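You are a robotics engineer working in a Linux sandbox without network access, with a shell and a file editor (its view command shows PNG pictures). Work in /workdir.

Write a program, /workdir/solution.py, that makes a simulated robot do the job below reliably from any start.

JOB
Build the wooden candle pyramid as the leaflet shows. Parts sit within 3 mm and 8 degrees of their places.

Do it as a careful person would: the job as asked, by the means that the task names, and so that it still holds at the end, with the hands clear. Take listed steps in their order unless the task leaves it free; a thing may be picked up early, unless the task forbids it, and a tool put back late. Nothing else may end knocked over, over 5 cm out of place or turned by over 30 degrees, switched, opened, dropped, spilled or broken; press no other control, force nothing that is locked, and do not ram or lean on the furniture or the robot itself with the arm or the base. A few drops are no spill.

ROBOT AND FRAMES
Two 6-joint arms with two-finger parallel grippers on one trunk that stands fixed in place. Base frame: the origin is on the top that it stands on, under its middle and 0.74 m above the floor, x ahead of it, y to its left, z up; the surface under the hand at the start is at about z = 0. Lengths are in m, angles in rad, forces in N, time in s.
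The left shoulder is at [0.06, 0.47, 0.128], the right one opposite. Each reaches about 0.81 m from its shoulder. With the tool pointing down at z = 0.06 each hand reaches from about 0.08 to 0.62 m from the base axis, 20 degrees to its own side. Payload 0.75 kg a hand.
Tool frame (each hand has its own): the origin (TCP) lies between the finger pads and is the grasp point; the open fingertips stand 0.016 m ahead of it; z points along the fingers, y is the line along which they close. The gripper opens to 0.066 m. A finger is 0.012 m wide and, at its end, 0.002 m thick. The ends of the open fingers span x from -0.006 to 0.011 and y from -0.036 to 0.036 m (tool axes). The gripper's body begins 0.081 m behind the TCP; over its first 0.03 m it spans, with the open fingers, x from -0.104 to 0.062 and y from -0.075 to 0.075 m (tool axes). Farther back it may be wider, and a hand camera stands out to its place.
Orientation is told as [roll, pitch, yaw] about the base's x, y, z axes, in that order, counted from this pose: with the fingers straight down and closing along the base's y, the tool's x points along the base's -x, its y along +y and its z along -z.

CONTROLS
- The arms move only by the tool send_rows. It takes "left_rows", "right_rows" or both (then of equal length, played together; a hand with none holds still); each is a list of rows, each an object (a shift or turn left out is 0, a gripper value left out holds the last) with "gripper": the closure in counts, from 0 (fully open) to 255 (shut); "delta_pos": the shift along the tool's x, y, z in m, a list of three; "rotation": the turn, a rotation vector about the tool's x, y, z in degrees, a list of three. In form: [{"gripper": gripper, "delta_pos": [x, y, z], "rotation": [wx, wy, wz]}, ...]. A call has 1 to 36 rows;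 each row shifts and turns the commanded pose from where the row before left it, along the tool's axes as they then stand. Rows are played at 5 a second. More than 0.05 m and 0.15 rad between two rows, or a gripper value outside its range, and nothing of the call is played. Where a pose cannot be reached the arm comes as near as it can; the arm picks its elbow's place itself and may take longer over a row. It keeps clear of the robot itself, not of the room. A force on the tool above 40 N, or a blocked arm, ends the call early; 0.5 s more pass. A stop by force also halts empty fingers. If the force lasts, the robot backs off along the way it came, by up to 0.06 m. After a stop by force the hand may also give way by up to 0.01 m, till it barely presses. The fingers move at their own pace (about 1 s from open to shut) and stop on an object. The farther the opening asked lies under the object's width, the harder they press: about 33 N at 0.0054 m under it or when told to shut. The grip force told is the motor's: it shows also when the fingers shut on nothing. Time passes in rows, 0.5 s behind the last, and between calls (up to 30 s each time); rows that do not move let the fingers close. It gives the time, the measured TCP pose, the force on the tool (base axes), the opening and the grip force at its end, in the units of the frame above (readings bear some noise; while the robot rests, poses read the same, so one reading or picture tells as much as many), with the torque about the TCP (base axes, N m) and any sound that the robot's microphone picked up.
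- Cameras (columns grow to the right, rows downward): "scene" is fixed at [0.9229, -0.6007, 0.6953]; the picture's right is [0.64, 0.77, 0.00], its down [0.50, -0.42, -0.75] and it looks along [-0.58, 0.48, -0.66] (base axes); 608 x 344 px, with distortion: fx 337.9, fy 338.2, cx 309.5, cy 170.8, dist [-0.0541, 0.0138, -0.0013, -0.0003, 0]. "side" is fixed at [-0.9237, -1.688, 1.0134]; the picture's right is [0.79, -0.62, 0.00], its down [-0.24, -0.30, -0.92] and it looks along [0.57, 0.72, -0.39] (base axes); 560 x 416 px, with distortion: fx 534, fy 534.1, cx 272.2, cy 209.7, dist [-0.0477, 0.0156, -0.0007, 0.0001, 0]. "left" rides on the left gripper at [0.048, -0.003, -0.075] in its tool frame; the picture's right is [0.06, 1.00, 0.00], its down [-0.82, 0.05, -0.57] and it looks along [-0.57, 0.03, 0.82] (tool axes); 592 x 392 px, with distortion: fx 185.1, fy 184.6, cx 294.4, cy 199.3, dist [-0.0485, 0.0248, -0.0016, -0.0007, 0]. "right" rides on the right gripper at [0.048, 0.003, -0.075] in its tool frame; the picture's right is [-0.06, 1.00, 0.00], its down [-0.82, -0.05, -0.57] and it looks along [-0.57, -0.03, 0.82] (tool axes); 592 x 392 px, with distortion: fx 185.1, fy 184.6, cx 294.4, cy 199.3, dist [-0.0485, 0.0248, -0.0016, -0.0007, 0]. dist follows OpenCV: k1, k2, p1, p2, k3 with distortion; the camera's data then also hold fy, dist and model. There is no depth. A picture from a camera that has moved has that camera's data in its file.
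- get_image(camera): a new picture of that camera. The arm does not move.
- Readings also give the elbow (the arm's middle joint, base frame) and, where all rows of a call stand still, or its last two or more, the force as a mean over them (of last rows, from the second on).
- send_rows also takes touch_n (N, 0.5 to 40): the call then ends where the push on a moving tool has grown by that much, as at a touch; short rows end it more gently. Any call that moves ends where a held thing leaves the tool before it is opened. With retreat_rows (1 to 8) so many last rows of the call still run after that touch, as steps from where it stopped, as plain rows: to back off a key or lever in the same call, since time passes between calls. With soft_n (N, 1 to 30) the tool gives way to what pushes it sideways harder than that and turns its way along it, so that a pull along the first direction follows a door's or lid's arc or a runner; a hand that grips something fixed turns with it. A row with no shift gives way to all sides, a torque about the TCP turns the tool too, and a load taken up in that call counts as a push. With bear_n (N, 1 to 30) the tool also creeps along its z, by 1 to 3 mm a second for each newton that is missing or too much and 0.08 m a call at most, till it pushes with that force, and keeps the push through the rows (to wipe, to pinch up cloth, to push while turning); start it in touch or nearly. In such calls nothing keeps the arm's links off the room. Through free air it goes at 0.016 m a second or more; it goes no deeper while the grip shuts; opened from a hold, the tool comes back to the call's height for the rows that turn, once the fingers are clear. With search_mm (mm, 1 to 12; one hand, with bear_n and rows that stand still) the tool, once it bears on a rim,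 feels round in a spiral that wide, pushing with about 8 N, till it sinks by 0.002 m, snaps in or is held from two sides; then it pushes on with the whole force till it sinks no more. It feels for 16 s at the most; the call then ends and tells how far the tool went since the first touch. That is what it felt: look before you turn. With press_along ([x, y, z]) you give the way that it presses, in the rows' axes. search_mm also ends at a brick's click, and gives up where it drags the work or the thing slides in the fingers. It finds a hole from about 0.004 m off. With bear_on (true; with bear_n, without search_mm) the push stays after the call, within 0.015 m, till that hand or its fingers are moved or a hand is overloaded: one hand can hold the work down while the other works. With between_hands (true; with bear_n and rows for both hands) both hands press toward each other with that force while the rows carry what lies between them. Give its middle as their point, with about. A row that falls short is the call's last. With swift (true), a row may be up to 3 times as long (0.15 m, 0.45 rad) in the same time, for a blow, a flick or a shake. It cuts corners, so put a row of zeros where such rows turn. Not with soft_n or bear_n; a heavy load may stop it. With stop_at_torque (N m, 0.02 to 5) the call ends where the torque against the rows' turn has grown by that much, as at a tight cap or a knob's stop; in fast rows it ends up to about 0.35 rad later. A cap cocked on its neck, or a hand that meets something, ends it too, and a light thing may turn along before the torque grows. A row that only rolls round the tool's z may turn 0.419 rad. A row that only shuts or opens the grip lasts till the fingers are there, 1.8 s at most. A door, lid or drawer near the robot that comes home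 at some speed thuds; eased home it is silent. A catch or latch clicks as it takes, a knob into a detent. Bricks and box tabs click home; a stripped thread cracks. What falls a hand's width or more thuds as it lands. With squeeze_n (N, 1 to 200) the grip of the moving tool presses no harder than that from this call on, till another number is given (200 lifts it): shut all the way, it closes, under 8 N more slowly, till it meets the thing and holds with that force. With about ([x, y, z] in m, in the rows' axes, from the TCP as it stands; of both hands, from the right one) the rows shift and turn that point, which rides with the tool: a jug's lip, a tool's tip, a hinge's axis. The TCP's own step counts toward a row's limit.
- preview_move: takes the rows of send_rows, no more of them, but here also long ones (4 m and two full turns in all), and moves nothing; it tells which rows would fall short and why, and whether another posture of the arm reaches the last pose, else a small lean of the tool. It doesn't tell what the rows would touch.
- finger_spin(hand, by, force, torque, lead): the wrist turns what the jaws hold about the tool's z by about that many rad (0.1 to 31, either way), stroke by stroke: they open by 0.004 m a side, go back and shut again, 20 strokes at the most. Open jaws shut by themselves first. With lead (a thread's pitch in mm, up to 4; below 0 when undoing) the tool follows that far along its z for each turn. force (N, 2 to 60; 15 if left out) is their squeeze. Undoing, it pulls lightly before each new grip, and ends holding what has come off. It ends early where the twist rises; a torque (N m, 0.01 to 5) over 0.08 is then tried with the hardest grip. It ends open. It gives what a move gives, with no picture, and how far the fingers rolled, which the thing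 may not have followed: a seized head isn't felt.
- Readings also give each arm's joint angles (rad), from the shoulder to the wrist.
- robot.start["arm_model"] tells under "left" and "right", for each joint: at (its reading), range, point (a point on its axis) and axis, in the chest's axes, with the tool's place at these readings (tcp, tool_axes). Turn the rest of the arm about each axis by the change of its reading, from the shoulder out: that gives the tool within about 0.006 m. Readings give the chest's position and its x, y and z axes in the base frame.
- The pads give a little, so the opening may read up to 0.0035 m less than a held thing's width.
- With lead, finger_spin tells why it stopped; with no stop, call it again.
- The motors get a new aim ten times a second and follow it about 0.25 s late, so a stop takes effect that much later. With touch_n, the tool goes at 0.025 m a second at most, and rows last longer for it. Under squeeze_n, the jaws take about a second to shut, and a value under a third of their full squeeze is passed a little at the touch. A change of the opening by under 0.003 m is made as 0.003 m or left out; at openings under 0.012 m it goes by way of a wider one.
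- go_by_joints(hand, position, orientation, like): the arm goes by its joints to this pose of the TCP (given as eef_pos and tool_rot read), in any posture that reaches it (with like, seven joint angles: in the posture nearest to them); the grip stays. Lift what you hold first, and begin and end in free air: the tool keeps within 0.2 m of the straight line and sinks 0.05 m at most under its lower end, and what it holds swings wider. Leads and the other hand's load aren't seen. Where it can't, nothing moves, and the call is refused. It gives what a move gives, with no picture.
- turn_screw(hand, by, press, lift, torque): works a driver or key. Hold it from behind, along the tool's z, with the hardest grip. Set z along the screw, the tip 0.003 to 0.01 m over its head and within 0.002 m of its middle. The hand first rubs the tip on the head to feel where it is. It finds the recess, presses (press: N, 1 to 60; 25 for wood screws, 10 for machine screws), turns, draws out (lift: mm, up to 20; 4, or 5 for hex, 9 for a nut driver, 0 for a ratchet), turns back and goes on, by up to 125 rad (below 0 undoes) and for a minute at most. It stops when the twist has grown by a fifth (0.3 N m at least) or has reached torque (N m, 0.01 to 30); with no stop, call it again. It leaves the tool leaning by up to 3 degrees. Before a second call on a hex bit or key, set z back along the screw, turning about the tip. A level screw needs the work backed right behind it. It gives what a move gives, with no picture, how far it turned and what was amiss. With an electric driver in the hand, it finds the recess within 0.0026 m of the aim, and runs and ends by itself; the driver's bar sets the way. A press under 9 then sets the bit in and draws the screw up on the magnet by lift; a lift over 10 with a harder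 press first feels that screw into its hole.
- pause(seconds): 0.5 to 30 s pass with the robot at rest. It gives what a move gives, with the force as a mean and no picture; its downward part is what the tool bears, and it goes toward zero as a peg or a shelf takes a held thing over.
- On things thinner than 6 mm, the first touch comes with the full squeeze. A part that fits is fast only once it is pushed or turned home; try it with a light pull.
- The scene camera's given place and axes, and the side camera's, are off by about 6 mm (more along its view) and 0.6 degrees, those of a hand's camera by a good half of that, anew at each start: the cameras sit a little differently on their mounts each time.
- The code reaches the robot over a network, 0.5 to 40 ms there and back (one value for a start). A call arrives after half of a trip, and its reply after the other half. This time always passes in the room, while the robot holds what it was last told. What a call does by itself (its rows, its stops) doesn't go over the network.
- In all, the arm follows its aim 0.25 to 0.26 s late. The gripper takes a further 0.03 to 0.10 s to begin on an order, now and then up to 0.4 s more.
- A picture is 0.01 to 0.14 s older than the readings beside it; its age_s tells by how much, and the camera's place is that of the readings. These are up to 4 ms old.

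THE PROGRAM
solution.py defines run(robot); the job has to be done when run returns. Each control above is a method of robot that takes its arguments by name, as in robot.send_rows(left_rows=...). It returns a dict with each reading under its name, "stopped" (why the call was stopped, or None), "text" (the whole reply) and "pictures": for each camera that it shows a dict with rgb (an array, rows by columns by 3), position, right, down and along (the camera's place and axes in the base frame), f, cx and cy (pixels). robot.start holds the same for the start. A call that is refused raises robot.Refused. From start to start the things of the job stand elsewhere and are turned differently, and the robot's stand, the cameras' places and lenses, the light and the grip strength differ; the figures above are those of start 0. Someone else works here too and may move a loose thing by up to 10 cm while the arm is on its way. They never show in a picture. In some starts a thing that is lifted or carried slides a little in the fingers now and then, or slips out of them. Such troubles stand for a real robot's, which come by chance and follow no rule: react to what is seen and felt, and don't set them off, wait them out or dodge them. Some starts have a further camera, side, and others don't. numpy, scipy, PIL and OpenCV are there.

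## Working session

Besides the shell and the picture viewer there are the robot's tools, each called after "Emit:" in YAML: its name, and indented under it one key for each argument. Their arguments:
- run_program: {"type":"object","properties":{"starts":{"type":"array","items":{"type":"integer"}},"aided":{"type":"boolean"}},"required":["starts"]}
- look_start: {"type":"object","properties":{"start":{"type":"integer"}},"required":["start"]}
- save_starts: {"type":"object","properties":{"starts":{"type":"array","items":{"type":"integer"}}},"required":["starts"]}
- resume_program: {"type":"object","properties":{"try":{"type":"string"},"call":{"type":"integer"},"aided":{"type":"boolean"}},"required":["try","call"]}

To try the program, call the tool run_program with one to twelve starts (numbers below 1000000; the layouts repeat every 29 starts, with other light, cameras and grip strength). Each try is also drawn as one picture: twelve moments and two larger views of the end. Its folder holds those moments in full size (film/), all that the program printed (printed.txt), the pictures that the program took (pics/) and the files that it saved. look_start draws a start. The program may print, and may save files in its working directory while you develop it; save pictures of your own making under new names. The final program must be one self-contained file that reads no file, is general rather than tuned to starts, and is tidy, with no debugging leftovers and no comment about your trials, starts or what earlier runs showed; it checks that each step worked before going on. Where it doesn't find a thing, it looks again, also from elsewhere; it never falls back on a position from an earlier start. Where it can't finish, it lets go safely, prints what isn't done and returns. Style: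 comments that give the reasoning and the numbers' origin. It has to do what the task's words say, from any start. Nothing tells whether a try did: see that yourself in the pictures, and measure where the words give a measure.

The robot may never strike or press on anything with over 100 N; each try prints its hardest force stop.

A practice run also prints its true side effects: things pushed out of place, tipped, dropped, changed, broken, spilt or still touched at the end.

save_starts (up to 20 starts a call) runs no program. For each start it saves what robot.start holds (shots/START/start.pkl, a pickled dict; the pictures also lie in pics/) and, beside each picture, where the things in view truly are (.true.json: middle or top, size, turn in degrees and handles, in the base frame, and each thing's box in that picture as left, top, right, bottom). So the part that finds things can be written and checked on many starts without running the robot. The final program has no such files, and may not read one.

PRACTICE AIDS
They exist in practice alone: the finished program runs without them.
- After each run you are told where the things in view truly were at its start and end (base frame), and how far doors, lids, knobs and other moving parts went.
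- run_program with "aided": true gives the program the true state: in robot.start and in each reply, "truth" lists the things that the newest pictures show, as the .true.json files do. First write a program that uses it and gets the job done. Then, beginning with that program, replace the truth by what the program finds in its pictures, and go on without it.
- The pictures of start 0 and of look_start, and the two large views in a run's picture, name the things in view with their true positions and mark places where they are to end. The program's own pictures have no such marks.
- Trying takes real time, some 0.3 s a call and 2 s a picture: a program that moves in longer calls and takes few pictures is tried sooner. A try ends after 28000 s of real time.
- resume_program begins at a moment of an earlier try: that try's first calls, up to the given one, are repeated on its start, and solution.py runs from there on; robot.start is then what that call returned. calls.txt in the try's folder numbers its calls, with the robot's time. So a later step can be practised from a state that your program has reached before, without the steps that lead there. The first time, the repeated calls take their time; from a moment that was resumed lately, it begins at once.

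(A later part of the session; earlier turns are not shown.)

```bash
cd /workdir; ./save ctx8a; ./show 030_start71 . 210 319 345; ./show 030_start73 . 190 372 400; ./pic 0.8 030_71:324 030_73:396
```

```text
319  sight bas 0.62/474 pil 0.51/178 offset [0.2 -0.2 0.2 1.0 2.6 0.6] grip [0.0 0.3 -0.1 -5.3 -0.9 -0.0] parent [-0.1 0.3 -0.1 -1.2 0.1 0.0]
319  SEATED pillar [0.2 -0.2 0.2 1.0 2.6 0.6]
319  CHECKPOINT 6
319  pick pillar left 20 [0.0 0.0 101.8] 15.8
324  track pillar 1 0.249 69.3 [-0.2 -0.2 -0.1 1.5 2.3 -3.2] 2.11e-05
324  TROUBLE the pillar is not where it was
337  confirm rack 0.636 893
337  confirm pillar 0.495 154
337  pick pillar left 20 [0.0 -0.0 101.8] 15.8
340  track pillar 1 0.402 76.3 [0.2 -0.1 -0.3 2.3 3.6 -1.0] -6.6e-05
340  audit rac 0.65/304 can 0.81/16 can 0.77/20 can 0.73/23
344  track pillar 2 0.449 165 [0.1 0.2 0.3 -3.2 0.7 0.9] -0.000124
374  grip candle 0.646 50 [0.4 -0.0 -1.7 -2.1 -7.5 0.3]
377  insert candle left 1.56 [-0.9 0.8 0.7 -0.1 1.5 0.9]
379  grip candle 0.666 50.3 [-0.0 -0.1 -0.4 -2.2 2.0 -0.0]
384  sight bas 0.59/373 can 0.68/97 offset [0.7 -0.6 19.4 -2.4 -13.5 -1.9] grip [-0.4 -0.1 -0.9 0.1 -8.2 -0.3] parent [-0.1 -0.0 -0.0 -1.2 1.2 1.3]
387  sight bas 0.59/362 can 0.69/91 offset [-0.4 -0.4 13.5 -2.2 -4.2 -0.6] grip [-0.1 -0.1 -0.2 -0.9 -4.7 -0.0] parent [0.0 0.0 0.0 0.4 -0.3 -0.4]
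388  down 8.5 [-0.0 0.2 5.0 -2.3 -2.5 1.8] [4.6 -7.8 1.2]
389  down -0.0291 [-0.2 -0.1 -0.1 -2.2 -0.5 4.3] [2.1 -3.1 3.7]
391  sight bas 0.57/361 can 0.69/74 offset [-0.1 -0.3 -0.3 -6.6 -9.5 4.5] grip [0.3 -0.1 -0.6 -3.4 -9.0 0.0] parent [-0.1 0.3 -0.3 0.3 1.0 -0.2]
396  sight bas 0.60/401 can 0.70/80 offset [-0.1 -0.4 3.7 -9.6 -5.9 1.3] grip [0.1 0.3 -0.1 -3.0 3.8 -0.0] parent [-0.1 -0.2 0.3 0.6 0.5 -0.4]
396  SEATED candle [-0.1 -0.4 3.7 -9.6 -5.9 1.3]
396  TROUBLE the candle sits badly
396  pick candle right 30 [0.0 0.0 56.1] 13.4
```

View /workdir/v/a.png

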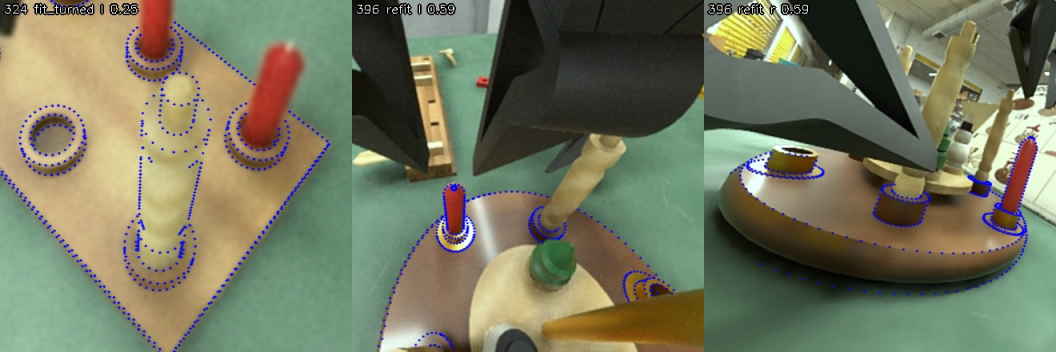

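```bash
cd /workdir; ./dd 030_start71:817 030_start73:$(ls runs/030_start73 | grep state_ | sed 's/[^0-9]//g' | sort -n | tail -4 | head -1) 030_start77:747 22 2>&1 | tail -20
```

```text
030_start71:817 FAIL ten goes brought no progress 16s rows 1116  TURN-89r van:l2.2 TURN89l van:r>3.0.
030_start73:808 FAIL ten goes brought no progress 17s rows 964 . van:rv..
030_start77:747 FAIL ten goes brought no progress 16s rows 1017 . van:rv..
22 FAIL ten goes brought no progress 75s rows 4711 ............. van:r3.1.....
```

```bash
cd /workdir; cat dev/dry.py
```

```text
exec(open('/workdir/dev/logs.py').read()); exec(open('/workdir/dev/simrobot.py').read())
EV=[]
def note(*a):
    if a[0] in('pick','meet','turn','TROUBLE','insert'): EV.append(a)
def checkpoint(*a): pass
for cls,name in((Hands,'track'),(Hands,'check_grip'),(Insertion,'sight'),(Survey,'audit')): setattr(cls,name,lambda *a,**k:None)
def _seek(s,b): EV.append(('TROUBLE','SEEK '+b.kind))
Job.seek=_seek
Job.inspect=lambda s:None
Space.look=lambda s,arm:View(arm,arm.q,s.bodies)
Arm.order=lambda s,q,way:q+0
_take=Hands.take
def take(s,arm,body,G,width,aloft=False):
    s.robot.width[arm.side]=width-0.001; return _take(s,arm,body,G,width,aloft)
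Hands.take=take
_send=Sim.send_rows
def send(s,**kw):
    r=_send(s,**kw)
    for sd in s.gap:
        if s.gap[sd]==0: s.gap[sd]=s.width[sd]
    return s.rep()
Sim.send_rows=send
_pd=Hands.put_down
def pd(s,*a): EV.append(('down',)); return _pd(s,*a)
Hands.put_down=pd
def real(run,call=None):
    fs=sorted(glob.glob(f'/workdir/runs/{run}/state_*.pkl'),key=lambda f:int(f.split('_')[-1][:-4]))
    st=pickle.load(open(fs[0] if call is None else f'/workdir/runs/{run}/state_{call}.pkl','rb'))
    r=Sim(int(run.split('start')[1])%29); r.width={}; S=Job(r); set_state(S,st)
    for a in S.arms: r.T[a.side]=a.tool(a.q); a.aim=a.q; r.gap[a.side]=a.gap
    return S
def world(n):
    if not n.isdigit(): return real(*n.split(':'))
    n=int(n)
    r=Sim(n); r.width={}; S=Job(r); T=r.start['truth']; B=truth_bodies(T); S.bodies[:]=B; S.base=S.all('base')[0]
    bx,by=S.base.own[:2,3]; B=S.bodies
    V=[t for t in T if t['name']=='wooden vane']
    B.append(Body('leaflet',shift(max(bx+0.15,0.44),0.08,0)))
    def spot(r,lo,hi):
        while 1:
            p=RANDOM.uniform(lo,hi)
            if all(np.hypot(*(apply(b.place,b.shape.middle)[:2]-p))>b.shape.radius*0.9+r for b in B if b.kind!='leaflet') and min(np.hypot(*(p-a.shoulder[:2])) for a in S.arms)>0.16 and np.hypot(*p)>.17: return p
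    for t in V: B.append(Body('vane',Zp(*t['centre'][:2],0,t['yaw'])@rests('vane')[RANDOM.integers(2)]))
    while len(S.all('vane'))<6: B.append(Body('vane',Zp(*spot(.055,(0,-.5),(.5,-.1)),0,RANDOM.uniform(0,360))@rests('vane')[RANDOM.integers(2)]))
    h=Body('holder',shift(*spot(.035,(.1,.12),(.45,.45)),0)); B+=[h,Body('star',shift(z=.0043)@turn(2,RANDOM.uniform(0,6)),h)]
    return S
if __name__=='__main__' and len(sys.argv)>1:
  for n in sys.argv[1:]:
    S=world(n); EV.clear(); t=time.time(); res='ok'
    try:
        for a in S.arms: S.rest(a)
        S.build(); S.finish()
    except Trouble as e: res='FAIL '+str(e)
    s=''
    for e in EV:
        s+={'pick':lambda:' %s:%s'%(e[1].kind[:3],e[2][0])+('D' if e[5]>60 else ''),'meet':lambda:'>','turn':lambda:' TURN%d%s'%(e[2],e[3][0]),'TROUBLE':lambda:' [%s]'%e[1],'insert':lambda:'%.1f'%e[3],'down':lambda:'v'}[e[0]]()
    import re; s=re.sub(r' (tur|tre|sno|bel|pil|can|yok|hub|van|sta):[lr]D?[01]\.\d|( van:r>1\.\d)',lambda m:'.',s)
    print(n,res,'%ds'%(time.time()-t),'rows',S.robot.rows,s,flush=True)
```

```bash
cd /workdir; sed -i 's/^Job.inspect=lambda s:None/Job.inspect=lambda s:True/' dev/dry.py; ./dd 030_start71:817 030_start77:747 22 23 2>&1 | tail -20
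```

```text
030_start71:817 ok 16s rows 1151  TURN-89r van:l2.2 TURN89l van:r>3.0.
030_start77:747 ok 16s rows 1068 . van:rv..
22 ok 84s rows 4748 ............. van:r3.1.....
23 ok 99s rows 5063 ............ van:r>0.9.. van:r>0.9 van:rv. van:rv TURN59l..
```

```bash
cd /workdir; ./cfg x 0 99
```

```text
(no output)
```

Emit:
run_program:
  starts: [79,80,81,82,83,84,85,86,99,97]

```text
start 79: the program ran to its end; ended at 1746 s after 973 calls; force stops 0; side effects: none; picture: runs/031_start79/film.png
truly, at the start (base frame, m): pyramid base middle [0.275, 0.023, 0.016], turned -88.0 degrees; wooden pillar middle [0.414, 0.388, 0.069], turned -108.0 degrees; red candle middle [0.357, 0.407, 0.043], turned -108.0 degrees; wooden pillar middle [0.396, 0.331, 0.069], turned -108.0 degrees; red candle middle [0.339, 0.35, 0.043], turned -108.0 degrees; wooden pillar middle [0.377, 0.274, 0.069], turned -108.0 degrees; red candle middle [0.32, 0.293, 0.043], turned -108.0 degrees; pyramid turntable middle [0.217, 0.272, 0.075], turned 78.0 degrees; little fir tree middle [0.26, 0.165, 0.026], turned -164.0 degrees; little snowman middle [0.477, 0.337, 0.026], turned -34.0 degrees; little bell middle [0.242, 0.411, 0.024], turned 41.0 degrees; three-armed yoke middle [0.082, -0.291, 0.007], turned 10.0 degrees; vane hub middle [0.243, -0.441, 0.024], turned 165.0 degrees; wooden vane middle [0.4, -0.125, 0.026], turned 0.0 degrees; wooden vane middle [0.4, -0.175, 0.026], turned 0.0 degrees; wooden vane middle [0.531, -0.246, 0.011], turned 67.0 degrees
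truly, at the end (base frame, m): pyramid base middle [0.275, 0.023, 0.016], turned -88.0 degrees; wooden pillar middle [0.243, -0.037, 0.079], turned 168.0 degrees; red candle middle [0.319, -0.048, 0.053], turned 152.0 degrees; wooden pillar middle [0.343, 0.025, 0.079], turned -118.0 degrees; red candle middle [0.192, 0.02, 0.053], turned -104.0 degrees; wooden pillar middle [0.24, 0.08, 0.079], turned -134.0 degrees; red candle middle [0.314, 0.096, 0.053], turned 167.0 degrees; pyramid turntable middle [0.276, 0.023, 0.093], turned 78.0 degrees; little fir tree middle [0.256, 0.001, 0.06], turned 168.0 degrees; little snowman middle [0.305, 0.017, 0.06], turned -45.0 degrees; little bell middle [0.266, 0.051, 0.058], turned -108.0 degrees; three-armed yoke middle [0.269, 0.009, 0.131], turned 152.0 degrees; vane hub middle [0.275, 0.023, 0.176], turned -25.0 degrees; wooden vane middle [0.27, 0.084, 0.189], turned 95.0 degrees; wooden vane middle [0.28, -0.038, 0.189], turned -85.0 degrees; wooden vane middle [0.225, -0.012, 0.189], turned -145.0 degrees
real 1668 pics 205 moves 1154 cpu 166 calls 973 MB 385

start 80: the program ran to its end; ended at 1805 s after 1011 calls; force stops 0; side effects: none; picture: runs/031_start80/film.png
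truly, at the start (base frame, m): pyramid base middle [0.352, 0.081, 0.016], turned -95.0 degrees; wooden pillar middle [0.47, 0.43, 0.069], turned -90.0 degrees; red candle middle [0.41, 0.43, 0.043], turned -90.0 degrees; wooden pillar middle [0.47, 0.37, 0.069], turned -90.0 degrees; red candle middle [0.41, 0.37, 0.043], turned -90.0 degrees; wooden pillar middle [0.47, 0.31, 0.069], turned -90.0 degrees; red candle middle [0.41, 0.31, 0.043], turned -90.0 degrees; pyramid turntable middle [0.569, 0.463, 0.075], turned -63.0 degrees; little fir tree middle [0.182, 0.192, 0.026], turned -152.0 degrees; little snowman middle [0.326, 0.348, 0.026], turned -120.0 degrees; little bell middle [0.132, 0.29, 0.024], turned -149.0 degrees; three-armed yoke middle [0.301, -0.135, 0.007], turned -90.0 degrees; vane hub middle [0.211, -0.412, 0.024], turned -58.0 degrees; wooden vane middle [0.603, -0.218, 0.011], turned -25.0 degrees; wooden vane middle [0.432, -0.139, 0.027], turned 150.0 degrees; wooden vane middle [0.313, -0.355, 0.011], turned -175.0 degrees
truly, at the end (base frame, m): pyramid base middle [0.352, 0.081, 0.016], turned -95.0 degrees; wooden pillar middle [0.323, 0.142, 0.079], turned -140.0 degrees; red candle middle [0.269, 0.087, 0.053], turned -94.0 degrees; wooden pillar middle [0.313, 0.024, 0.079], turned -79.0 degrees; red candle middle [0.399, 0.149, 0.053], turned 160.0 degrees; wooden pillar middle [0.42, 0.075, 0.079], turned -110.0 degrees; red candle middle [0.387, 0.005, 0.053], turned 173.0 degrees; pyramid turntable middle [0.352, 0.08, 0.093], turned -140.0 degrees; little fir tree middle [0.333, 0.103, 0.06], turned 173.0 degrees; little snowman middle [0.342, 0.052, 0.06], turned 179.0 degrees; little bell middle [0.382, 0.085, 0.058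], turned 43.0 degrees; three-armed yoke middle [0.368, 0.079, 0.131], turned -95.0 degrees; vane hub middle [0.353, 0.08, 0.176], turned 142.0 degrees; wooden vane middle [0.362, 0.141, 0.189], turned 82.0 degrees; wooden vane middle [0.304, 0.118, 0.189], turned 142.0 degrees; wooden vane middle [0.296, 0.058, 0.189], turned -158.0 degrees
real 1751 pics 225 moves 1164 cpu 204 calls 1011 MB 388

start 81: the program ran to its end; ended at 1664 s after 950 calls; force stops 0; side effects: none; picture: runs/031_start81/film.png
truly, at the start (base frame, m): pyramid base middle [0.297, 0.041, 0.016], turned -89.0 degrees; wooden pillar middle [0.474, 0.389, 0.069], turned -91.0 degrees; red candle middle [0.414, 0.39, 0.043], turned -91.0 degrees; wooden pillar middle [0.474, 0.329, 0.069], turned -91.0 degrees; red candle middle [0.414, 0.33, 0.043], turned -91.0 degrees; wooden pillar middle [0.473, 0.269, 0.069], turned -91.0 degrees; red candle middle [0.413, 0.27, 0.043], turned -91.0 degrees; pyramid turntable middle [0.295, 0.239, 0.075], turned 86.0 degrees; little fir tree middle [0.357, 0.331, 0.026], turned 64.0 degrees; little snowman middle [0.165, 0.333, 0.026], turned 142.0 degrees; little bell middle [0.208, 0.415, 0.024], turned -96.0 degrees; three-armed yoke middle [0.273, -0.184, 0.007], turned -89.0 degrees; vane hub middle [0.267, -0.325, 0.024], turned 149.0 degrees; wooden vane middle [0.568, -0.223, 0.011], turned -134.0 degrees; wooden vane middle [0.435, -0.149, 0.028], turned 150.0 degrees; wooden vane middle [0.353, -0.5, 0.011], turned -31.0 degrees
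truly, at the end (base frame, m): pyramid base middle [0.297, 0.04, 0.016], turned -89.0 degrees; wooden pillar middle [0.262, 0.099, 0.079], turned -148.0 degrees; red candle middle [0.337, 0.113, 0.053], turned 165.0 degrees; wooden pillar middle [0.364, 0.041, 0.079], turned -105.0 degrees; red candle middle [0.213, 0.039, 0.053], turned -74.0 degrees; wooden pillar middle [0.263, -0.019, 0.079], turned -179.0 degrees; red candle middle [0.339, -0.031, 0.053], turned -104.0 degrees; pyramid turntable middle [0.297, 0.04, 0.093], turned 82.0 degrees; little fir tree middle [0.278, 0.016, 0.06], turned 25.0 degrees; little snowman middle [0.327, 0.036, 0.06], turned -75.0 degrees; little bell middle [0.286, 0.068, 0.058], turned 77.0 degrees; three-armed yoke middle [0.311, 0.041, 0.131], turned -89.0 degrees; vane hub middle [0.297, 0.04, 0.176], turned 99.0 degrees; wooden vane middle [0.354, 0.018, 0.189], turned -21.0 degrees; wooden vane middle [0.306, -0.021, 0.189], turned -81.0 degrees; wooden vane middle [0.287, 0.1, 0.189], turned 99.0 degrees
real 1566 pics 203 moves 1085 cpu 157 calls 950 MB 382

start 82: the program ran to its end; ended at 1733 s after 967 calls; force stops 0; side effects: none; picture: runs/031_start82/film.png
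truly, at the start (base frame, m): pyramid base middle [0.369, 0.085, 0.016], turned -92.0 degrees; wooden pillar middle [0.404, 0.454, 0.069], turned -77.0 degrees; red candle middle [0.346, 0.44, 0.043], turned -77.0 degrees; wooden pillar middle [0.418, 0.395, 0.069], turned -77.0 degrees; red candle middle [0.359, 0.382, 0.043], turned -77.0 degrees; wooden pillar middle [0.431, 0.337, 0.069], turned -77.0 degrees; red candle middle [0.373, 0.323, 0.043], turned -77.0 degrees; pyramid turntable middle [0.229, 0.535, 0.075], turned -144.0 degrees; little fir tree middle [0.165, 0.219, 0.026], turned 131.0 degrees; little snowman middle [0.275, 0.436, 0.026], turned 132.0 degrees; little bell middle [0.473, 0.529, 0.024], turned -147.0 degrees; three-armed yoke middle [0.295, -0.12, 0.007], turned -97.0 degrees; vane hub middle [0.436, -0.408, 0.024], turned 126.0 degrees; wooden vane middle [0.45, -0.075, 0.026], turned 0.0 degrees; wooden vane middle [0.1, -0.05, 0.011], turned -76.0 degrees; wooden vane middle [0.56, -0.244, 0.011], turned 20.0 degrees
truly, at the end (base frame, m): pyramid base middle [0.369, 0.085, 0.016], turned -92.0 degrees; wooden pillar middle [0.337, 0.145, 0.079], turned -122.0 degrees; red candle middle [0.285, 0.088, 0.053], turned -48.0 degrees; wooden pillar middle [0.332, 0.028, 0.079], turned -76.0 degrees; red candle middle [0.413, 0.155, 0.053], turned 178.0 degrees; wooden pillar middle [0.437, 0.083, 0.079], turned -76.0 degrees; red candle middle [0.407, 0.012, 0.053], turned -77.0 degrees; pyramid turntable middle [0.369, 0.085, 0.093], turned -142.0 degrees; little fir tree middle [0.358, 0.058, 0.06], turned 98.0 degrees; little snowman middle [0.399, 0.089, 0.06], turned -71.0 degrees; little bell middle [0.351, 0.109,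 0.058], turned -141.0 degrees; three-armed yoke middle [0.384, 0.084, 0.131], turned -92.0 degrees; vane hub middle [0.369, 0.085, 0.176], turned 82.0 degrees; wooden vane middle [0.377, 0.146, 0.189], turned 82.0 degrees; wooden vane middle [0.321, 0.123, 0.189], turned 142.0 degrees; wooden vane middle [0.426, 0.108, 0.189], turned 22.0 degrees
real 1639 pics 211 moves 1126 cpu 159 calls 967 MB 384

start 83: the program ran to its end; ended at 1993 s after 1094 calls; force stops 0; side effects: none; picture: runs/031_start83/film.png
truly, at the start (base frame, m): pyramid base middle [0.394, 0.022, 0.016], turned 92.0 degrees; wooden pillar middle [0.416, 0.387, 0.069], turned -85.0 degrees; red candle middle [0.356, 0.382, 0.043], turned -85.0 degrees; wooden pillar middle [0.42, 0.327, 0.069], turned -85.0 degrees; red candle middle [0.361, 0.322, 0.043], turned -85.0 degrees; wooden pillar middle [0.425, 0.267, 0.069], turned -85.0 degrees; red candle middle [0.365, 0.262, 0.043], turned -85.0 degrees; pyramid turntable middle [0.576, 0.4, 0.075], turned 165.0 degrees; little fir tree middle [0.302, 0.442, 0.026], turned 167.0 degrees; little snowman middle [0.224, 0.243, 0.026], turned 54.0 degrees; little bell middle [0.294, 0.319, 0.024], turned -103.0 degrees; three-armed yoke middle [0.301, -0.185, 0.007], turned -90.0 degrees; vane hub middle [0.19, -0.356, 0.024], turned 112.0 degrees; wooden vane middle [0.154, 0.028, 0.011], turned 21.0 degrees; wooden vane middle [0.603, -0.233, 0.011], turned -29.0 degrees; wooden vane middle [0.428, -0.148, 0.027], turned -127.0 degrees
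truly, at the end (base frame, m): pyramid base middle [0.393, 0.023, 0.016], turned 93.0 degrees; wooden pillar middle [0.325, 0.02, 0.079], turned -132.0 degrees; red candle middle [0.355, -0.051, 0.053], turned 3.0 degrees; wooden pillar middle [0.424, 0.084, 0.079], turned -133.0 degrees; red candle middle [0.476, 0.028, 0.053], turned 108.0 degrees; wooden pillar middle [0.43, -0.034, 0.079], turned -87.0 degrees; red candle middle [0.348, 0.093, 0.053], turned 152.0 degrees; pyramid turntable middle [0.393, 0.023, 0.093], turned 105.0 degrees; little fir tree middle [0.372, 0.045, 0.06], turned -116.0 degrees; little snowman middle [0.386, -0.005, 0.06], turned 85.0 degrees; little bell middle [0.422, 0.032, 0.058], turned 92.0 degrees; three-armed yoke middle [0.401, 0.036, 0.131], turned -27.0 degrees; vane hub middle [0.393, 0.023, 0.176], turned 113.0 degrees; wooden vane middle [0.356, -0.025, 0.189], turned -127.0 degrees; wooden vane middle [0.369, 0.08, 0.189], turned 113.0 degrees; wooden vane middle [0.417, -0.033, 0.189], turned -67.0 degrees
real 1895 pics 232 moves 1360 cpu 172 calls 1094 MB 387

start 84: the program ran to its end; ended at 1625 s after 930 calls; force stops 0; side effects: none; picture: runs/031_start84/film.png
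truly, at the start (base frame, m): pyramid base middle [0.333, 0.019, 0.016], turned -90.0 degrees; wooden pillar middle [0.431, 0.395, 0.069], turned -105.0 degrees; red candle middle [0.373, 0.411, 0.043], turned -105.0 degrees; wooden pillar middle [0.415, 0.337, 0.069], turned -105.0 degrees; red candle middle [0.357, 0.353, 0.043], turned -105.0 degrees; wooden pillar middle [0.399, 0.28, 0.069], turned -105.0 degrees; red candle middle [0.341, 0.295, 0.043], turned -105.0 degrees; pyramid turntable middle [0.144, 0.217, 0.075], turned -51.0 degrees; little fir tree middle [0.529, 0.427, 0.026], turned -119.0 degrees; little snowman middle [0.28, 0.242, 0.026], turned 0.0 degrees; little bell middle [0.278, 0.332, 0.024], turned 115.0 degrees; three-armed yoke middle [0.3, -0.185, 0.007], turned -90.0 degrees; vane hub middle [0.203, -0.362, 0.024], turned -1.0 degrees; wooden vane middle [0.45, -0.125, 0.026], turned 0.0 degrees; wooden vane middle [0.533, -0.183, 0.011], turned 122.0 degrees; wooden vane middle [0.382, -0.42, 0.012], turned 26.0 degrees
truly, at the end (base frame, m): pyramid base middle [0.333, 0.019, 0.016], turned -90.0 degrees; wooden pillar middle [0.401, 0.018, 0.079], turned -120.0 degrees; red candle middle [0.375, -0.053, 0.053], turned 60.0 degrees; wooden pillar middle [0.298, -0.04, 0.079], turned -180.0 degrees; red candle middle [0.375, 0.09, 0.053], turned 150.0 degrees; wooden pillar middle [0.299, 0.078, 0.079], turned -135.0 degrees; red candle middle [0.25, 0.019, 0.053], turned -75.0 degrees; pyramid turntable middle [0.333, 0.018, 0.093], turned -28.0 degrees; little fir tree middle [0.364, 0.02, 0.06], turned -163.0 degrees; little snowman middle [0.318, 0.044, 0.06], turned -73.0 degrees; little bell middle [0.319, -0.008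, 0.058], turned 71.0 degrees; three-armed yoke middle [0.348, 0.019, 0.131], turned -90.0 degrees; vane hub middle [0.333, 0.019, 0.176], turned -86.0 degrees; wooden vane middle [0.329, 0.08, 0.189], turned 94.0 degrees; wooden vane middle [0.388, -0.008, 0.189], turned -26.0 degrees; wooden vane middle [0.282, -0.015, 0.189], turned -146.0 degrees
real 1546 pics 204 moves 1049 cpu 153 calls 930 MB 391

start 85: the program ran to its end; ended at 2929 s after 1401 calls; force stops 0; side effects: none; picture: runs/031_start85/film.png
truly, at the start (base frame, m): pyramid base middle [0.338, -0.085, 0.016], turned -92.0 degrees; wooden pillar middle [0.47, 0.28, 0.069], turned -90.0 degrees; red candle middle [0.41, 0.28, 0.043], turned -90.0 degrees; wooden pillar middle [0.47, 0.22, 0.069], turned -90.0 degrees; red candle middle [0.41, 0.22, 0.043], turned -90.0 degrees; wooden pillar middle [0.47, 0.16, 0.069], turned -90.0 degrees; red candle middle [0.41, 0.16, 0.043], turned -90.0 degrees; pyramid turntable middle [0.167, 0.114, 0.075], turned -12.0 degrees; little fir tree middle [0.431, 0.343, 0.026], turned 80.0 degrees; little snowman middle [0.231, 0.35, 0.026], turned -64.0 degrees; little bell middle [0.321, 0.28, 0.024], turned -40.0 degrees; three-armed yoke middle [0.3, -0.285, 0.007], turned -90.0 degrees; vane hub middle [0.306, -0.422, 0.024], turned 107.0 degrees; wooden vane middle [0.1, -0.063, 0.011], turned 114.0 degrees; wooden vane middle [0.197, -0.269, 0.011], turned 42.0 degrees; wooden vane middle [0.438, -0.358, 0.021], turned -163.0 degrees
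truly, at the end (base frame, m): pyramid base middle [0.338, -0.085, 0.016], turned -92.0 degrees; wooden pillar middle [0.306, -0.024, 0.079], turned -122.0 degrees; red candle middle [0.382, -0.015, 0.053], turned -136.0 degrees; wooden pillar middle [0.406, -0.087, 0.079], turned -100.0 degrees; red candle middle [0.255, -0.082, 0.053], turned -92.0 degrees; wooden pillar middle [0.302, -0.142, 0.079], turned -26.0 degrees; red candle middle [0.377, -0.158, 0.053], turned -31.0 degrees; pyramid turntable middle [0.338, -0.084, 0.093], turned -34.0 degrees; little fir tree middle [0.326, -0.058, 0.06], turned 75.0 degrees; little snowman middle [0.321, -0.11, 0.06], turned 53.0 degrees; little bell middle [0.368, -0.087, 0.058], turned 171.0 degrees; three-armed yoke middle [0.33, -0.097, 0.131], turned 148.0 degrees; vane hub middle [0.338, -0.084, 0.176], turned 166.0 degrees; wooden vane middle [0.354, -0.143, 0.191], turned -73.0 degrees; wooden vane middle [0.278, -0.07, 0.187], turned 166.0 degrees; wooden vane middle [0.438, -0.358, 0.021], turned -163.0 degrees
progress")
<run_path>.Trouble: ten goes brought no progress

real 2686 pics 311 moves 1687 cpu 558 calls 1401 MB 395

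start 86: the program ran to its end; ended at 2234 s after 1069 calls; force stops 1, the hardest at 46 N; side effects: none; picture: runs/031_start86/film.png
truly, at the start (base frame, m): pyramid base middle [0.311, 0.084, 0.016], turned 89.0 degrees; wooden pillar middle [0.379, 0.469, 0.069], turned -84.0 degrees; red candle middle [0.319, 0.463, 0.043], turned -84.0 degrees; wooden pillar middle [0.385, 0.41, 0.069], turned -84.0 degrees; red candle middle [0.325, 0.404, 0.043], turned -84.0 degrees; wooden pillar middle [0.391, 0.35, 0.069], turned -84.0 degrees; red candle middle [0.331, 0.344, 0.043], turned -84.0 degrees; pyramid turntable middle [0.05, 0.254, 0.075], turned -75.0 degrees; little fir tree middle [0.309, 0.228, 0.026], turned -69.0 degrees; little snowman middle [0.254, 0.493, 0.026], turned -47.0 degrees; little bell middle [0.253, 0.339, 0.024], turned 80.0 degrees; three-armed yoke middle [0.185, -0.174, 0.007], turned 79.0 degrees; vane hub middle [0.151, -0.321, 0.024], turned -65.0 degrees; wooden vane middle [0.399, -0.455, 0.011], turned -77.0 degrees; wooden vane middle [0.4, -0.125, 0.026], turned 0.0 degrees; wooden vane middle [0.529, -0.192, 0.011], turned -25.0 degrees
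truly, at the end (base frame, m): pyramid base middle [0.311, 0.084, 0.016], turned 89.0 degrees; wooden pillar middle [0.243, 0.085, 0.079], turned -153.0 degrees; red candle middle [0.27, 0.156, 0.053], turned -58.0 degrees; wooden pillar middle [0.346, 0.143, 0.079], turned -152.0 degrees; red candle middle [0.269, 0.012, 0.053], turned 163.0 degrees; wooden pillar middle [0.344, 0.025, 0.079], turned -121.0 degrees; red candle middle [0.394, 0.083, 0.053], turned -62.0 degrees; pyramid turntable middle [0.311, 0.084, 0.093], turned -18.0 degrees; little fir tree middle [0.341, 0.09, 0.06], turned 129.0 degrees; little snowman middle [0.291, 0.106, 0.06], turned 27.0 degrees; little bell middle [0.302, 0.055, 0.058], turned 43.0 degrees; three-armed yoke middle [0.32, 0.07, 0.131], turned -151.0 degrees; vane hub middle [0.282, 0.242, 0.029], turned 8.0 degrees; wooden vane middle [0.183, 0.294, 0.011], turned -177.0 degrees; wooden vane middle [0.343, 0.251, 0.016], turned 9.0 degrees; wooden vane middle [0.529, -0.192, 0.011], turned -25.0 degrees
progress")
<run_path>.Trouble: ten goes brought no progress

real 2331 pics 255 moves 1437 cpu 478 calls 1069 MB 432

start 99: the program ran to its end; ended at 2078 s after 1109 calls; force stops 0; side effects: none; picture: runs/031_start99/film.png
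truly, at the start (base frame, m): pyramid base middle [0.345, -0.079, 0.016], turned -95.0 degrees; wooden pillar middle [0.468, 0.294, 0.069], turned -91.0 degrees; red candle middle [0.408, 0.294, 0.043], turned -91.0 degrees; wooden pillar middle [0.467, 0.234, 0.069], turned -91.0 degrees; red candle middle [0.407, 0.234, 0.043], turned -91.0 degrees; wooden pillar middle [0.467, 0.174, 0.069], turned -91.0 degrees; red candle middle [0.407, 0.174, 0.043], turned -91.0 degrees; pyramid turntable middle [0.313, 0.111, 0.075], turned -80.0 degrees; little fir tree middle [0.283, 0.239, 0.026], turned -24.0 degrees; little snowman middle [0.547, 0.292, 0.026], turned 122.0 degrees; little bell middle [0.219, 0.16, 0.024], turned 130.0 degrees; three-armed yoke middle [0.301, -0.285, 0.007], turned -90.0 degrees; vane hub middle [0.127, -0.087, 0.024], turned 15.0 degrees; wooden vane middle [0.43, -0.288, 0.027], turned -124.0 degrees; wooden vane middle [0.331, -0.439, 0.011], turned -13.0 degrees; wooden vane middle [0.542, -0.474, 0.011], turned -75.0 degrees
truly, at the end (base frame, m): pyramid base middle [0.345, -0.079, 0.016], turned -95.0 degrees; wooden pillar middle [0.316, -0.017, 0.079], turned -125.0 degrees; red candle middle [0.262, -0.072, 0.053], turned -95.0 degrees; wooden pillar middle [0.306, -0.135, 0.079], turned -155.0 degrees; red candle middle [0.392, -0.011, 0.053], turned 115.0 degrees; wooden pillar middle [0.413, -0.084, 0.079], turned 161.0 degrees; red candle middle [0.381, -0.154, 0.053], turned -35.0 degrees; pyramid turntable middle [0.346, -0.079, 0.093], turned 96.0 degrees; little fir tree middle [0.375, -0.075, 0.06], turned 149.0 degrees; little snowman middle [0.328, -0.054, 0.06], turned 117.0 degrees; little bell middle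 [0.334, -0.106, 0.058], turned 137.0 degrees; three-armed yoke middle [0.34, -0.065, 0.131], turned 25.0 degrees; vane hub middle [0.345, -0.079, 0.176], turned -147.0 degrees; wooden vane middle [0.294, -0.112, 0.189], turned -147.0 degrees; wooden vane middle [0.291, -0.051, 0.189], turned 153.0 degrees; wooden vane middle [0.397, -0.045, 0.189], turned 33.0 degrees
real 1994 pics 231 moves 1404 cpu 225 calls 1109 MB 395

start 97: the program ran to its end; ended at 1811 s after 1000 calls; force stops 0; side effects: none; picture: runs/031_start97/film.png
truly, at the start (base frame, m): pyramid base middle [0.24, 0.056, 0.016], turned -89.0 degrees; wooden pillar middle [0.43, 0.379, 0.069], turned -80.0 degrees; red candle middle [0.371, 0.369, 0.043], turned -80.0 degrees; wooden pillar middle [0.441, 0.32, 0.069], turned -80.0 degrees; red candle middle [0.382, 0.31, 0.043], turned -80.0 degrees; wooden pillar middle [0.452, 0.261, 0.069], turned -80.0 degrees; red candle middle [0.393, 0.251, 0.043], turned -80.0 degrees; pyramid turntable middle [0.223, 0.324, 0.075], turned -83.0 degrees; little fir tree middle [0.375, 0.187, 0.026], turned 174.0 degrees; little snowman middle [0.421, 0.502, 0.026], turned -140.0 degrees; little bell middle [0.449, 0.44, 0.024], turned 86.0 degrees; three-armed yoke middle [0.21, -0.35, 0.007], turned 91.0 degrees; vane hub middle [0.343, -0.38, 0.024], turned -1.0 degrees; wooden vane middle [0.174, -0.194, 0.011], turned -90.0 degrees; wooden vane middle [0.471, -0.235, 0.011], turned -101.0 degrees; wooden vane middle [0.323, -0.14, 0.011], turned 56.0 degrees
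truly, at the end (base frame, m): pyramid base middle [0.24, 0.056, 0.016], turned -90.0 degrees; wooden pillar middle [0.206, 0.114, 0.079], turned -134.0 degrees; red candle middle [0.281, 0.128, 0.053], turned -180.0 degrees; wooden pillar middle [0.308, 0.056, 0.079], turned -89.0 degrees; red candle middle [0.157, 0.055, 0.053], turned -44.0 degrees; wooden pillar middle [0.206, -0.003, 0.079], turned -135.0 degrees; red candle middle [0.282, -0.015, 0.053], turned -106.0 degrees; pyramid turntable middle [0.24, 0.056, 0.093], turned -147.0 degrees; little fir tree middle [0.223, 0.082, 0.06], turned 130.0 degrees; little snowman middle [0.226, 0.029, 0.06], turned -25.0 degrees; little bell middle [0.27, 0.058, 0.058], turned 29.0 degrees; three-armed yoke middle [0.233, 0.069, 0.131], turned 30.0 degrees; vane hub middle [0.24, 0.056, 0.176], turned -11.0 degrees; wooden vane middle [0.26, -0.002, 0.189], turned -71.0 degrees; wooden vane middle [0.18, 0.068, 0.189], turned 169.0 degrees; wooden vane middle [0.22, 0.114, 0.189], turned 109.0 degrees
real 1751 pics 224 moves 1213 cpu 174 calls 1000 MB 387
```

```bash
cd /workdir; ./rep 031 1500
```

```text
start79 S81 ..19.. staL BUILT
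start80 S80 ..17.. vanR> @851:TURN-90l @869:TURN-10.5l [872 vane LOST] vanL>(90) staL BUILT
start81 S81 ..19.. staL BUILT
start82 S80 ..19.. staL BUILT
start83 S80 ..8.. canL [396 left hand is held up] canL [400 pillar LOST] canL [430 left hand is held up](94) ..9.. vanR> @933:TURN90l vanR>(81) staL BUILT
start84 S81 ..19.. staL BUILT
start85 S80 ..5.. pilL pilL(78) ..7.. vanR> @691:TURN90r vanR(73) vanR> vanR> vanL>(71) vanL [960 vane LOST] [1082 vane is not to be found] <found vane 2 [0.734 0.328 0.003]> vanL [1162 vane LOST] <found vane 0 [0.714 0.135 0.006]> vanL [1189 vane LOST] <found vane 3 [0.728 0.333 0.009]> vanL [1316 vane LOST] <found vane 0 [0.706 0.133 0.011]> [1338 vane LOST] <found vane 0 [0.736 0.194 0.018]> vanL [1359 left arm can't reach] vanL [1366 vane LOST] vanL [1382 vane LOST] vanL [1401 vane LOST] CRASH
start86 S80 ..15.. vanR> [735 hub LOST] {776 SOUND , -0.4799, 0.4301]} [797 hub is not to be found] <found hub 1 [0.273 0.245 0.050]>v hubL [834 hub LOST] hubL [855 hub LOST] hubL {879 STOPPED stopped in row 6 (left hand): the force on the tool passed i} [883 left arm was stopped] hubL [886 vane LOST] <found hub 3 [0.276 0.247 -0.001]> hubL [1023 vane LOST] <found vane 0 [0.216 0.300 0.006]> hubL [1039 hub LOST] hubL [1054 hub LOST] hubL [1069 vane LOST] CRASH
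start97 S81 ..19.. staL BUILT
start99 S80 turL snoL [151 turntable LOST] @165:TURN-60r @181:TURN-61.4r(105) ..12.. vanR> [701 vane LOST]>(75) vanR> vanR> @871:TURN-60r vanR> [910 vane LOST]>(85) vanR>v vanL(82) staL BUILT
```

```bash
cd /workdir; ./show 031_start86 . 230 690 800 | grep -v " find "; ./pic 0.7 031_86:735 
```

```text
694  at grasp [-0.4 -0.9 -0.1 3.9 -4.3 1.6]
695  shut 7.3 7.7
700  grip vane 0.577 77.8 [-1.8 3.0 3.4 -50.8 -13.9 24.7]
702  insert vane left 0.712 [-1.0 0.0 1.5 -0.1 1.2 0.1]
704  grip vane 0.583 76.4 [0.6 0.0 -0.6 3.7 16.4 -1.9]
708  sight hub 0.76/201 bas 0.50/27 van 0.59/142 offset [3.1 0.2 32.9 26.3 -0.9 4.5] grip [3.5 0.2 3.3 20.9 1.5 -0.9] parent [-0.3 -0.2 -0.0 -3.9 5.2 -3.5]
711  sight hub 0.71/200 bas 0.45/26 van 0.57/173 offset [-0.1 0.3 20.6 13.3 -2.8 -5.9] grip [-0.0 0.1 -0.0 12.0 -4.2 -1.6] parent [0.0 -0.2 0.1 -1.0 -0.4 -0.5]
712  down 15.5 [-0.2 -0.3 14.7 3.8 -1.3 -4.9] [2.7 -2.4 1.7]
713  down 9.66 [-0.3 -0.4 9.6 3.8 -0.3 -4.5] [1.4 -1.6 -0.8]
714  down 4.56 [-0.8 -0.4 6.2 3.5 4.7 -3.0] [0.7 -2.2 0.8]
715  down 1.23 [-1.7 -1.0 4.7 -5.3 10.1 -1.1] [1.3 -0.7 6.0]
716  wiggled [0.3 -0.1 4.7 -2.7 8.1 1.8] [2.7 -2.8 2.2]
717  down -0.329 [0.2 -0.4 4.2 -5.2 8.1 -3.1] [0.1 0.6 5.4]
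718  wiggled [0.3 -0.1 4.6 -3.7 6.0 3.2] [1.6 -1.2 0.8]
719  down -0.431 [-0.1 -0.4 4.1 -5.1 10.2 -5.1] [-1.8 1.6 5.4]
720  wiggled [-1.0 -0.5 4.9 -0.9 8.2 3.0] [1.5 -2.1 2.0]
722  sight hub 0.69/205 bas 0.43/34 van 0.62/159 offset [-0.5 -0.1 5.3 3.3 -24.3 13.7] grip [-0.3 0.1 -0.2 7.1 -3.3 -2.6] parent [-2.0 0.1 0.0 2.8 29.3 -13.4]
723  down 0.139 [-1.2 -0.3 5.5 -6.4 14.0 1.9] [2.5 -2.2 5.1]
724  wiggled [-1.0 0.2 5.7 -4.2 7.2 0.8] [1.1 -1.2 -0.6]
725  down 0.708 [-1.7 -0.1 5.2 -6.4 11.0 2.8] [-0.3 0.6 5.6]
726  wiggled [-0.8 -0.3 5.4 -2.1 9.4 -1.0] [1.8 -1.8 1.6]
728  sight hub 0.69/204 bas 0.42/39 van 0.64/161 offset [0.1 0.1 5.4 -2.1 7.5 0.3] grip [-0.1 0.1 -0.0 2.3 -1.3 -1.5] parent [-1.0 -0.2 0.0 2.2 0.6 -2.8]
734  sight hub 0.14/201 bas 0.44/27 van 0.58/186 offset [-0.2 -1.2 20.6 31.6 2.1 2.5] grip [-0.4 0.1 -0.3 9.0 -1.1 -1.0] parent [0.2 0.2 0.6 -21.1 -4.4 -4.3]
735  TROUBLE the hub is not where it was
749  confirm base 0.561 480
749  confirm hub 0.161 650
776  SOUND , -0.4799, 0.4301]
797  TROUBLE the hub is not to be foundTraceback (most recent call last):
  File "/workdir/./pic", line 7, in <module>
    fs=sorted(glob.glob(f'{d}/fits/{int(call):03d}_*.jpg'),key=lambda f:int(f.split('_')[-1][:-4])); im=cv2.imread(fs[int(k[0]) if k else -1])
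                                                                                                                   ~~^^^^^^^^^^^^^^^^^^^^^^^^
IndexError: list index out of range
```

```bash
cd /workdir; ./show 031_start86 . 200 660 696; ./pic 0.6 031_86:700 031_86:722 031_86:728 031_86:734
```

```text
660  sight hub 0.63/266 bas 0.55/63 van 0.61/120 offset [-0.3 -0.2 0.0 -8.1 -40.0 -6.7] grip [-0.1 -0.1 -0.2 -5.1 2.4 -1.2] parent [-0.2 0.8 -0.1 35.6 18.0 7.3]
665  sight hub 0.75/303 bas 0.56/69 van 0.60/151 offset [0.4 -0.3 0.6 -27.2 36.0 -1.5] grip [-0.3 -0.3 0.6 -18.5 80.8 6.0] parent [0.1 -0.3 -0.2 -10.6 2.6 -3.7]
665  SEATED vane [0.4 -0.3 0.6 -27.2 36.0 -1.5]
665  CHECKPOINT 14
665  pick vane right 110 [76.8 -2.5 6.8] 2.6
669  track vane 1 0.717 107 [0.8 0.7 0.9 -29.7 -7.0 -9.0] -0.512
669  audit van 0.72/107
673  track vane 2 0.633 136 [0.1 -0.3 -0.2 2.8 -1.7 6.7] 0.382
677  at grasp [-0.5 0.5 -0.2 -2.9 -3.4 2.1]
678  shut 1.4 2.6
681  grip vane 0.634 135 [-0.6 0.4 -0.6 7.4 16.9 2.9]
682  meet [0.198 -0.037 0.245] 20
683  grip vane 0.646 135 [0.1 -0.1 0.0 3.3 -4.0 4.1]
685  track vane 1 0.622 118 [-0.8 -1.8 0.3 14.7 0.1 -16.8] -0.963
685  audit van 0.62/119
689  track vane 2 0.706 76.4 [1.1 0.5 0.3 5.4 -7.2 12.9] 0.736
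694  at grasp [-0.4 -0.9 -0.1 3.9 -4.3 1.6]
695  shut 7.3 7.7
```

View /workdir/v/a.png

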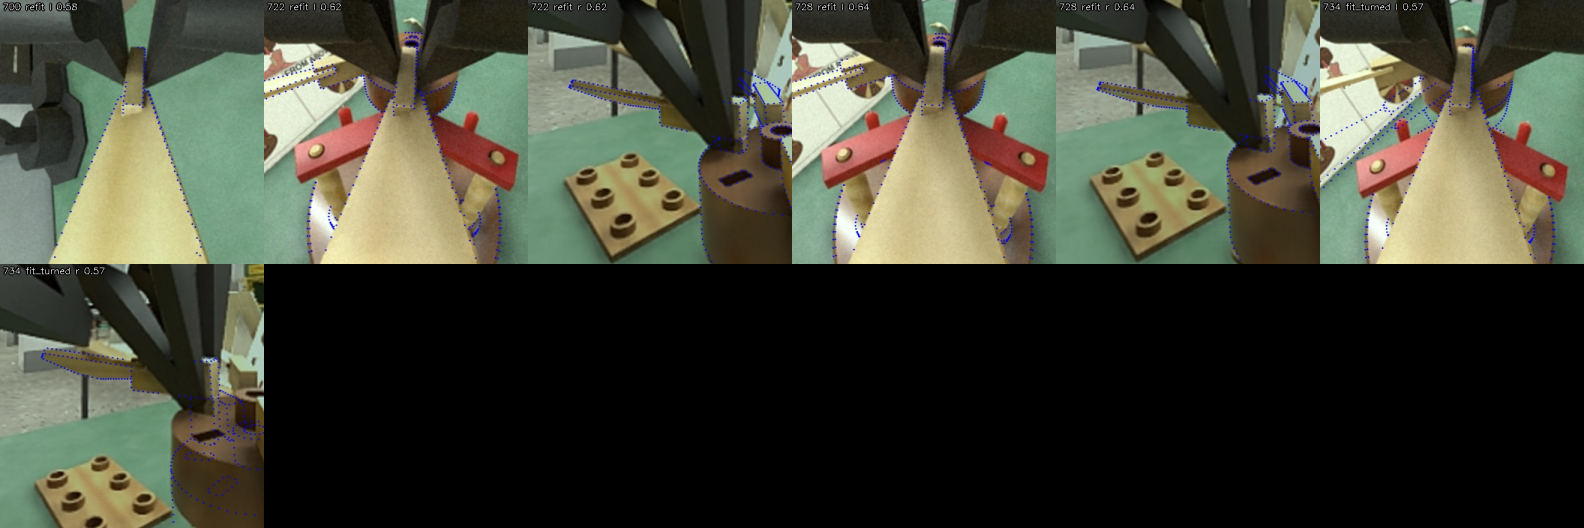

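```bash
cd /workdir; cat pic; cat > /tmp/t11.py <<'E'
import cv2,glob,numpy as np
d='/workdir/runs/031_start86/'
def f(n): return cv2.imread(glob.glob(d+'pics/%03d_*.png'%n)[0])
import pickle
L=pickle.load(open(d+'log.pkl','rb')); ns=[e['n'] for e in L['log'] if e['name']=='get_image']
fs=sorted((f for f in glob.glob(d+'pics/*.png') if '/000_' not in f),key=lambda f:int(f.split('/')[-1].split('_')[0]))
P=dict(zip(ns,fs))
a=cv2.imread(sorted(glob.glob(d+'fits/700_*'))[-1])[:260,110:330]; b=cv2.imread(sorted(glob.glob(d+'fits/722_*'))[-1])
c=b[:260,110:330]; e=b[130:390,440+220:880]
cv2.imwrite('/workdir/v/a.png',cv2.resize(np.hstack([a,c,e]),None,fx=2.2,fy=2.2,interpolation=cv2.INTER_CUBIC))
E
python3 /tmp/t11.py
```

```text
#!/usr/bin/env python3
# pic scale run:call[:k] ...   -> the k-th fit picture of that call
import sys,glob,cv2,numpy as np
sc=float(sys.argv[1]); ims=[]
for a in sys.argv[2:]:
    run,call,*k=a.split(':'); d=glob.glob(f'/workdir/runs/{run.replace("_","_start")}')[0]
    fs=sorted(glob.glob(f'{d}/fits/{int(call):03d}_*.jpg'),key=lambda f:int(f.split('_')[-1][:-4])); im=cv2.imread(fs[int(k[0]) if k else -1])
    ims+=[cv2.resize(im[:,j:j+440],None,fx=sc,fy=sc,interpolation=cv2.INTER_AREA) for j in range(0,im.shape[1],440)]
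nc=min(len(ims),int(3.6/sc))
while len(ims)%nc: ims.append(ims[0]*0)
cv2.imwrite('/workdir/v/a.png',np.vstack([np.hstack(ims[i:i+nc]) for i in range(0,len(ims),nc)]))
```

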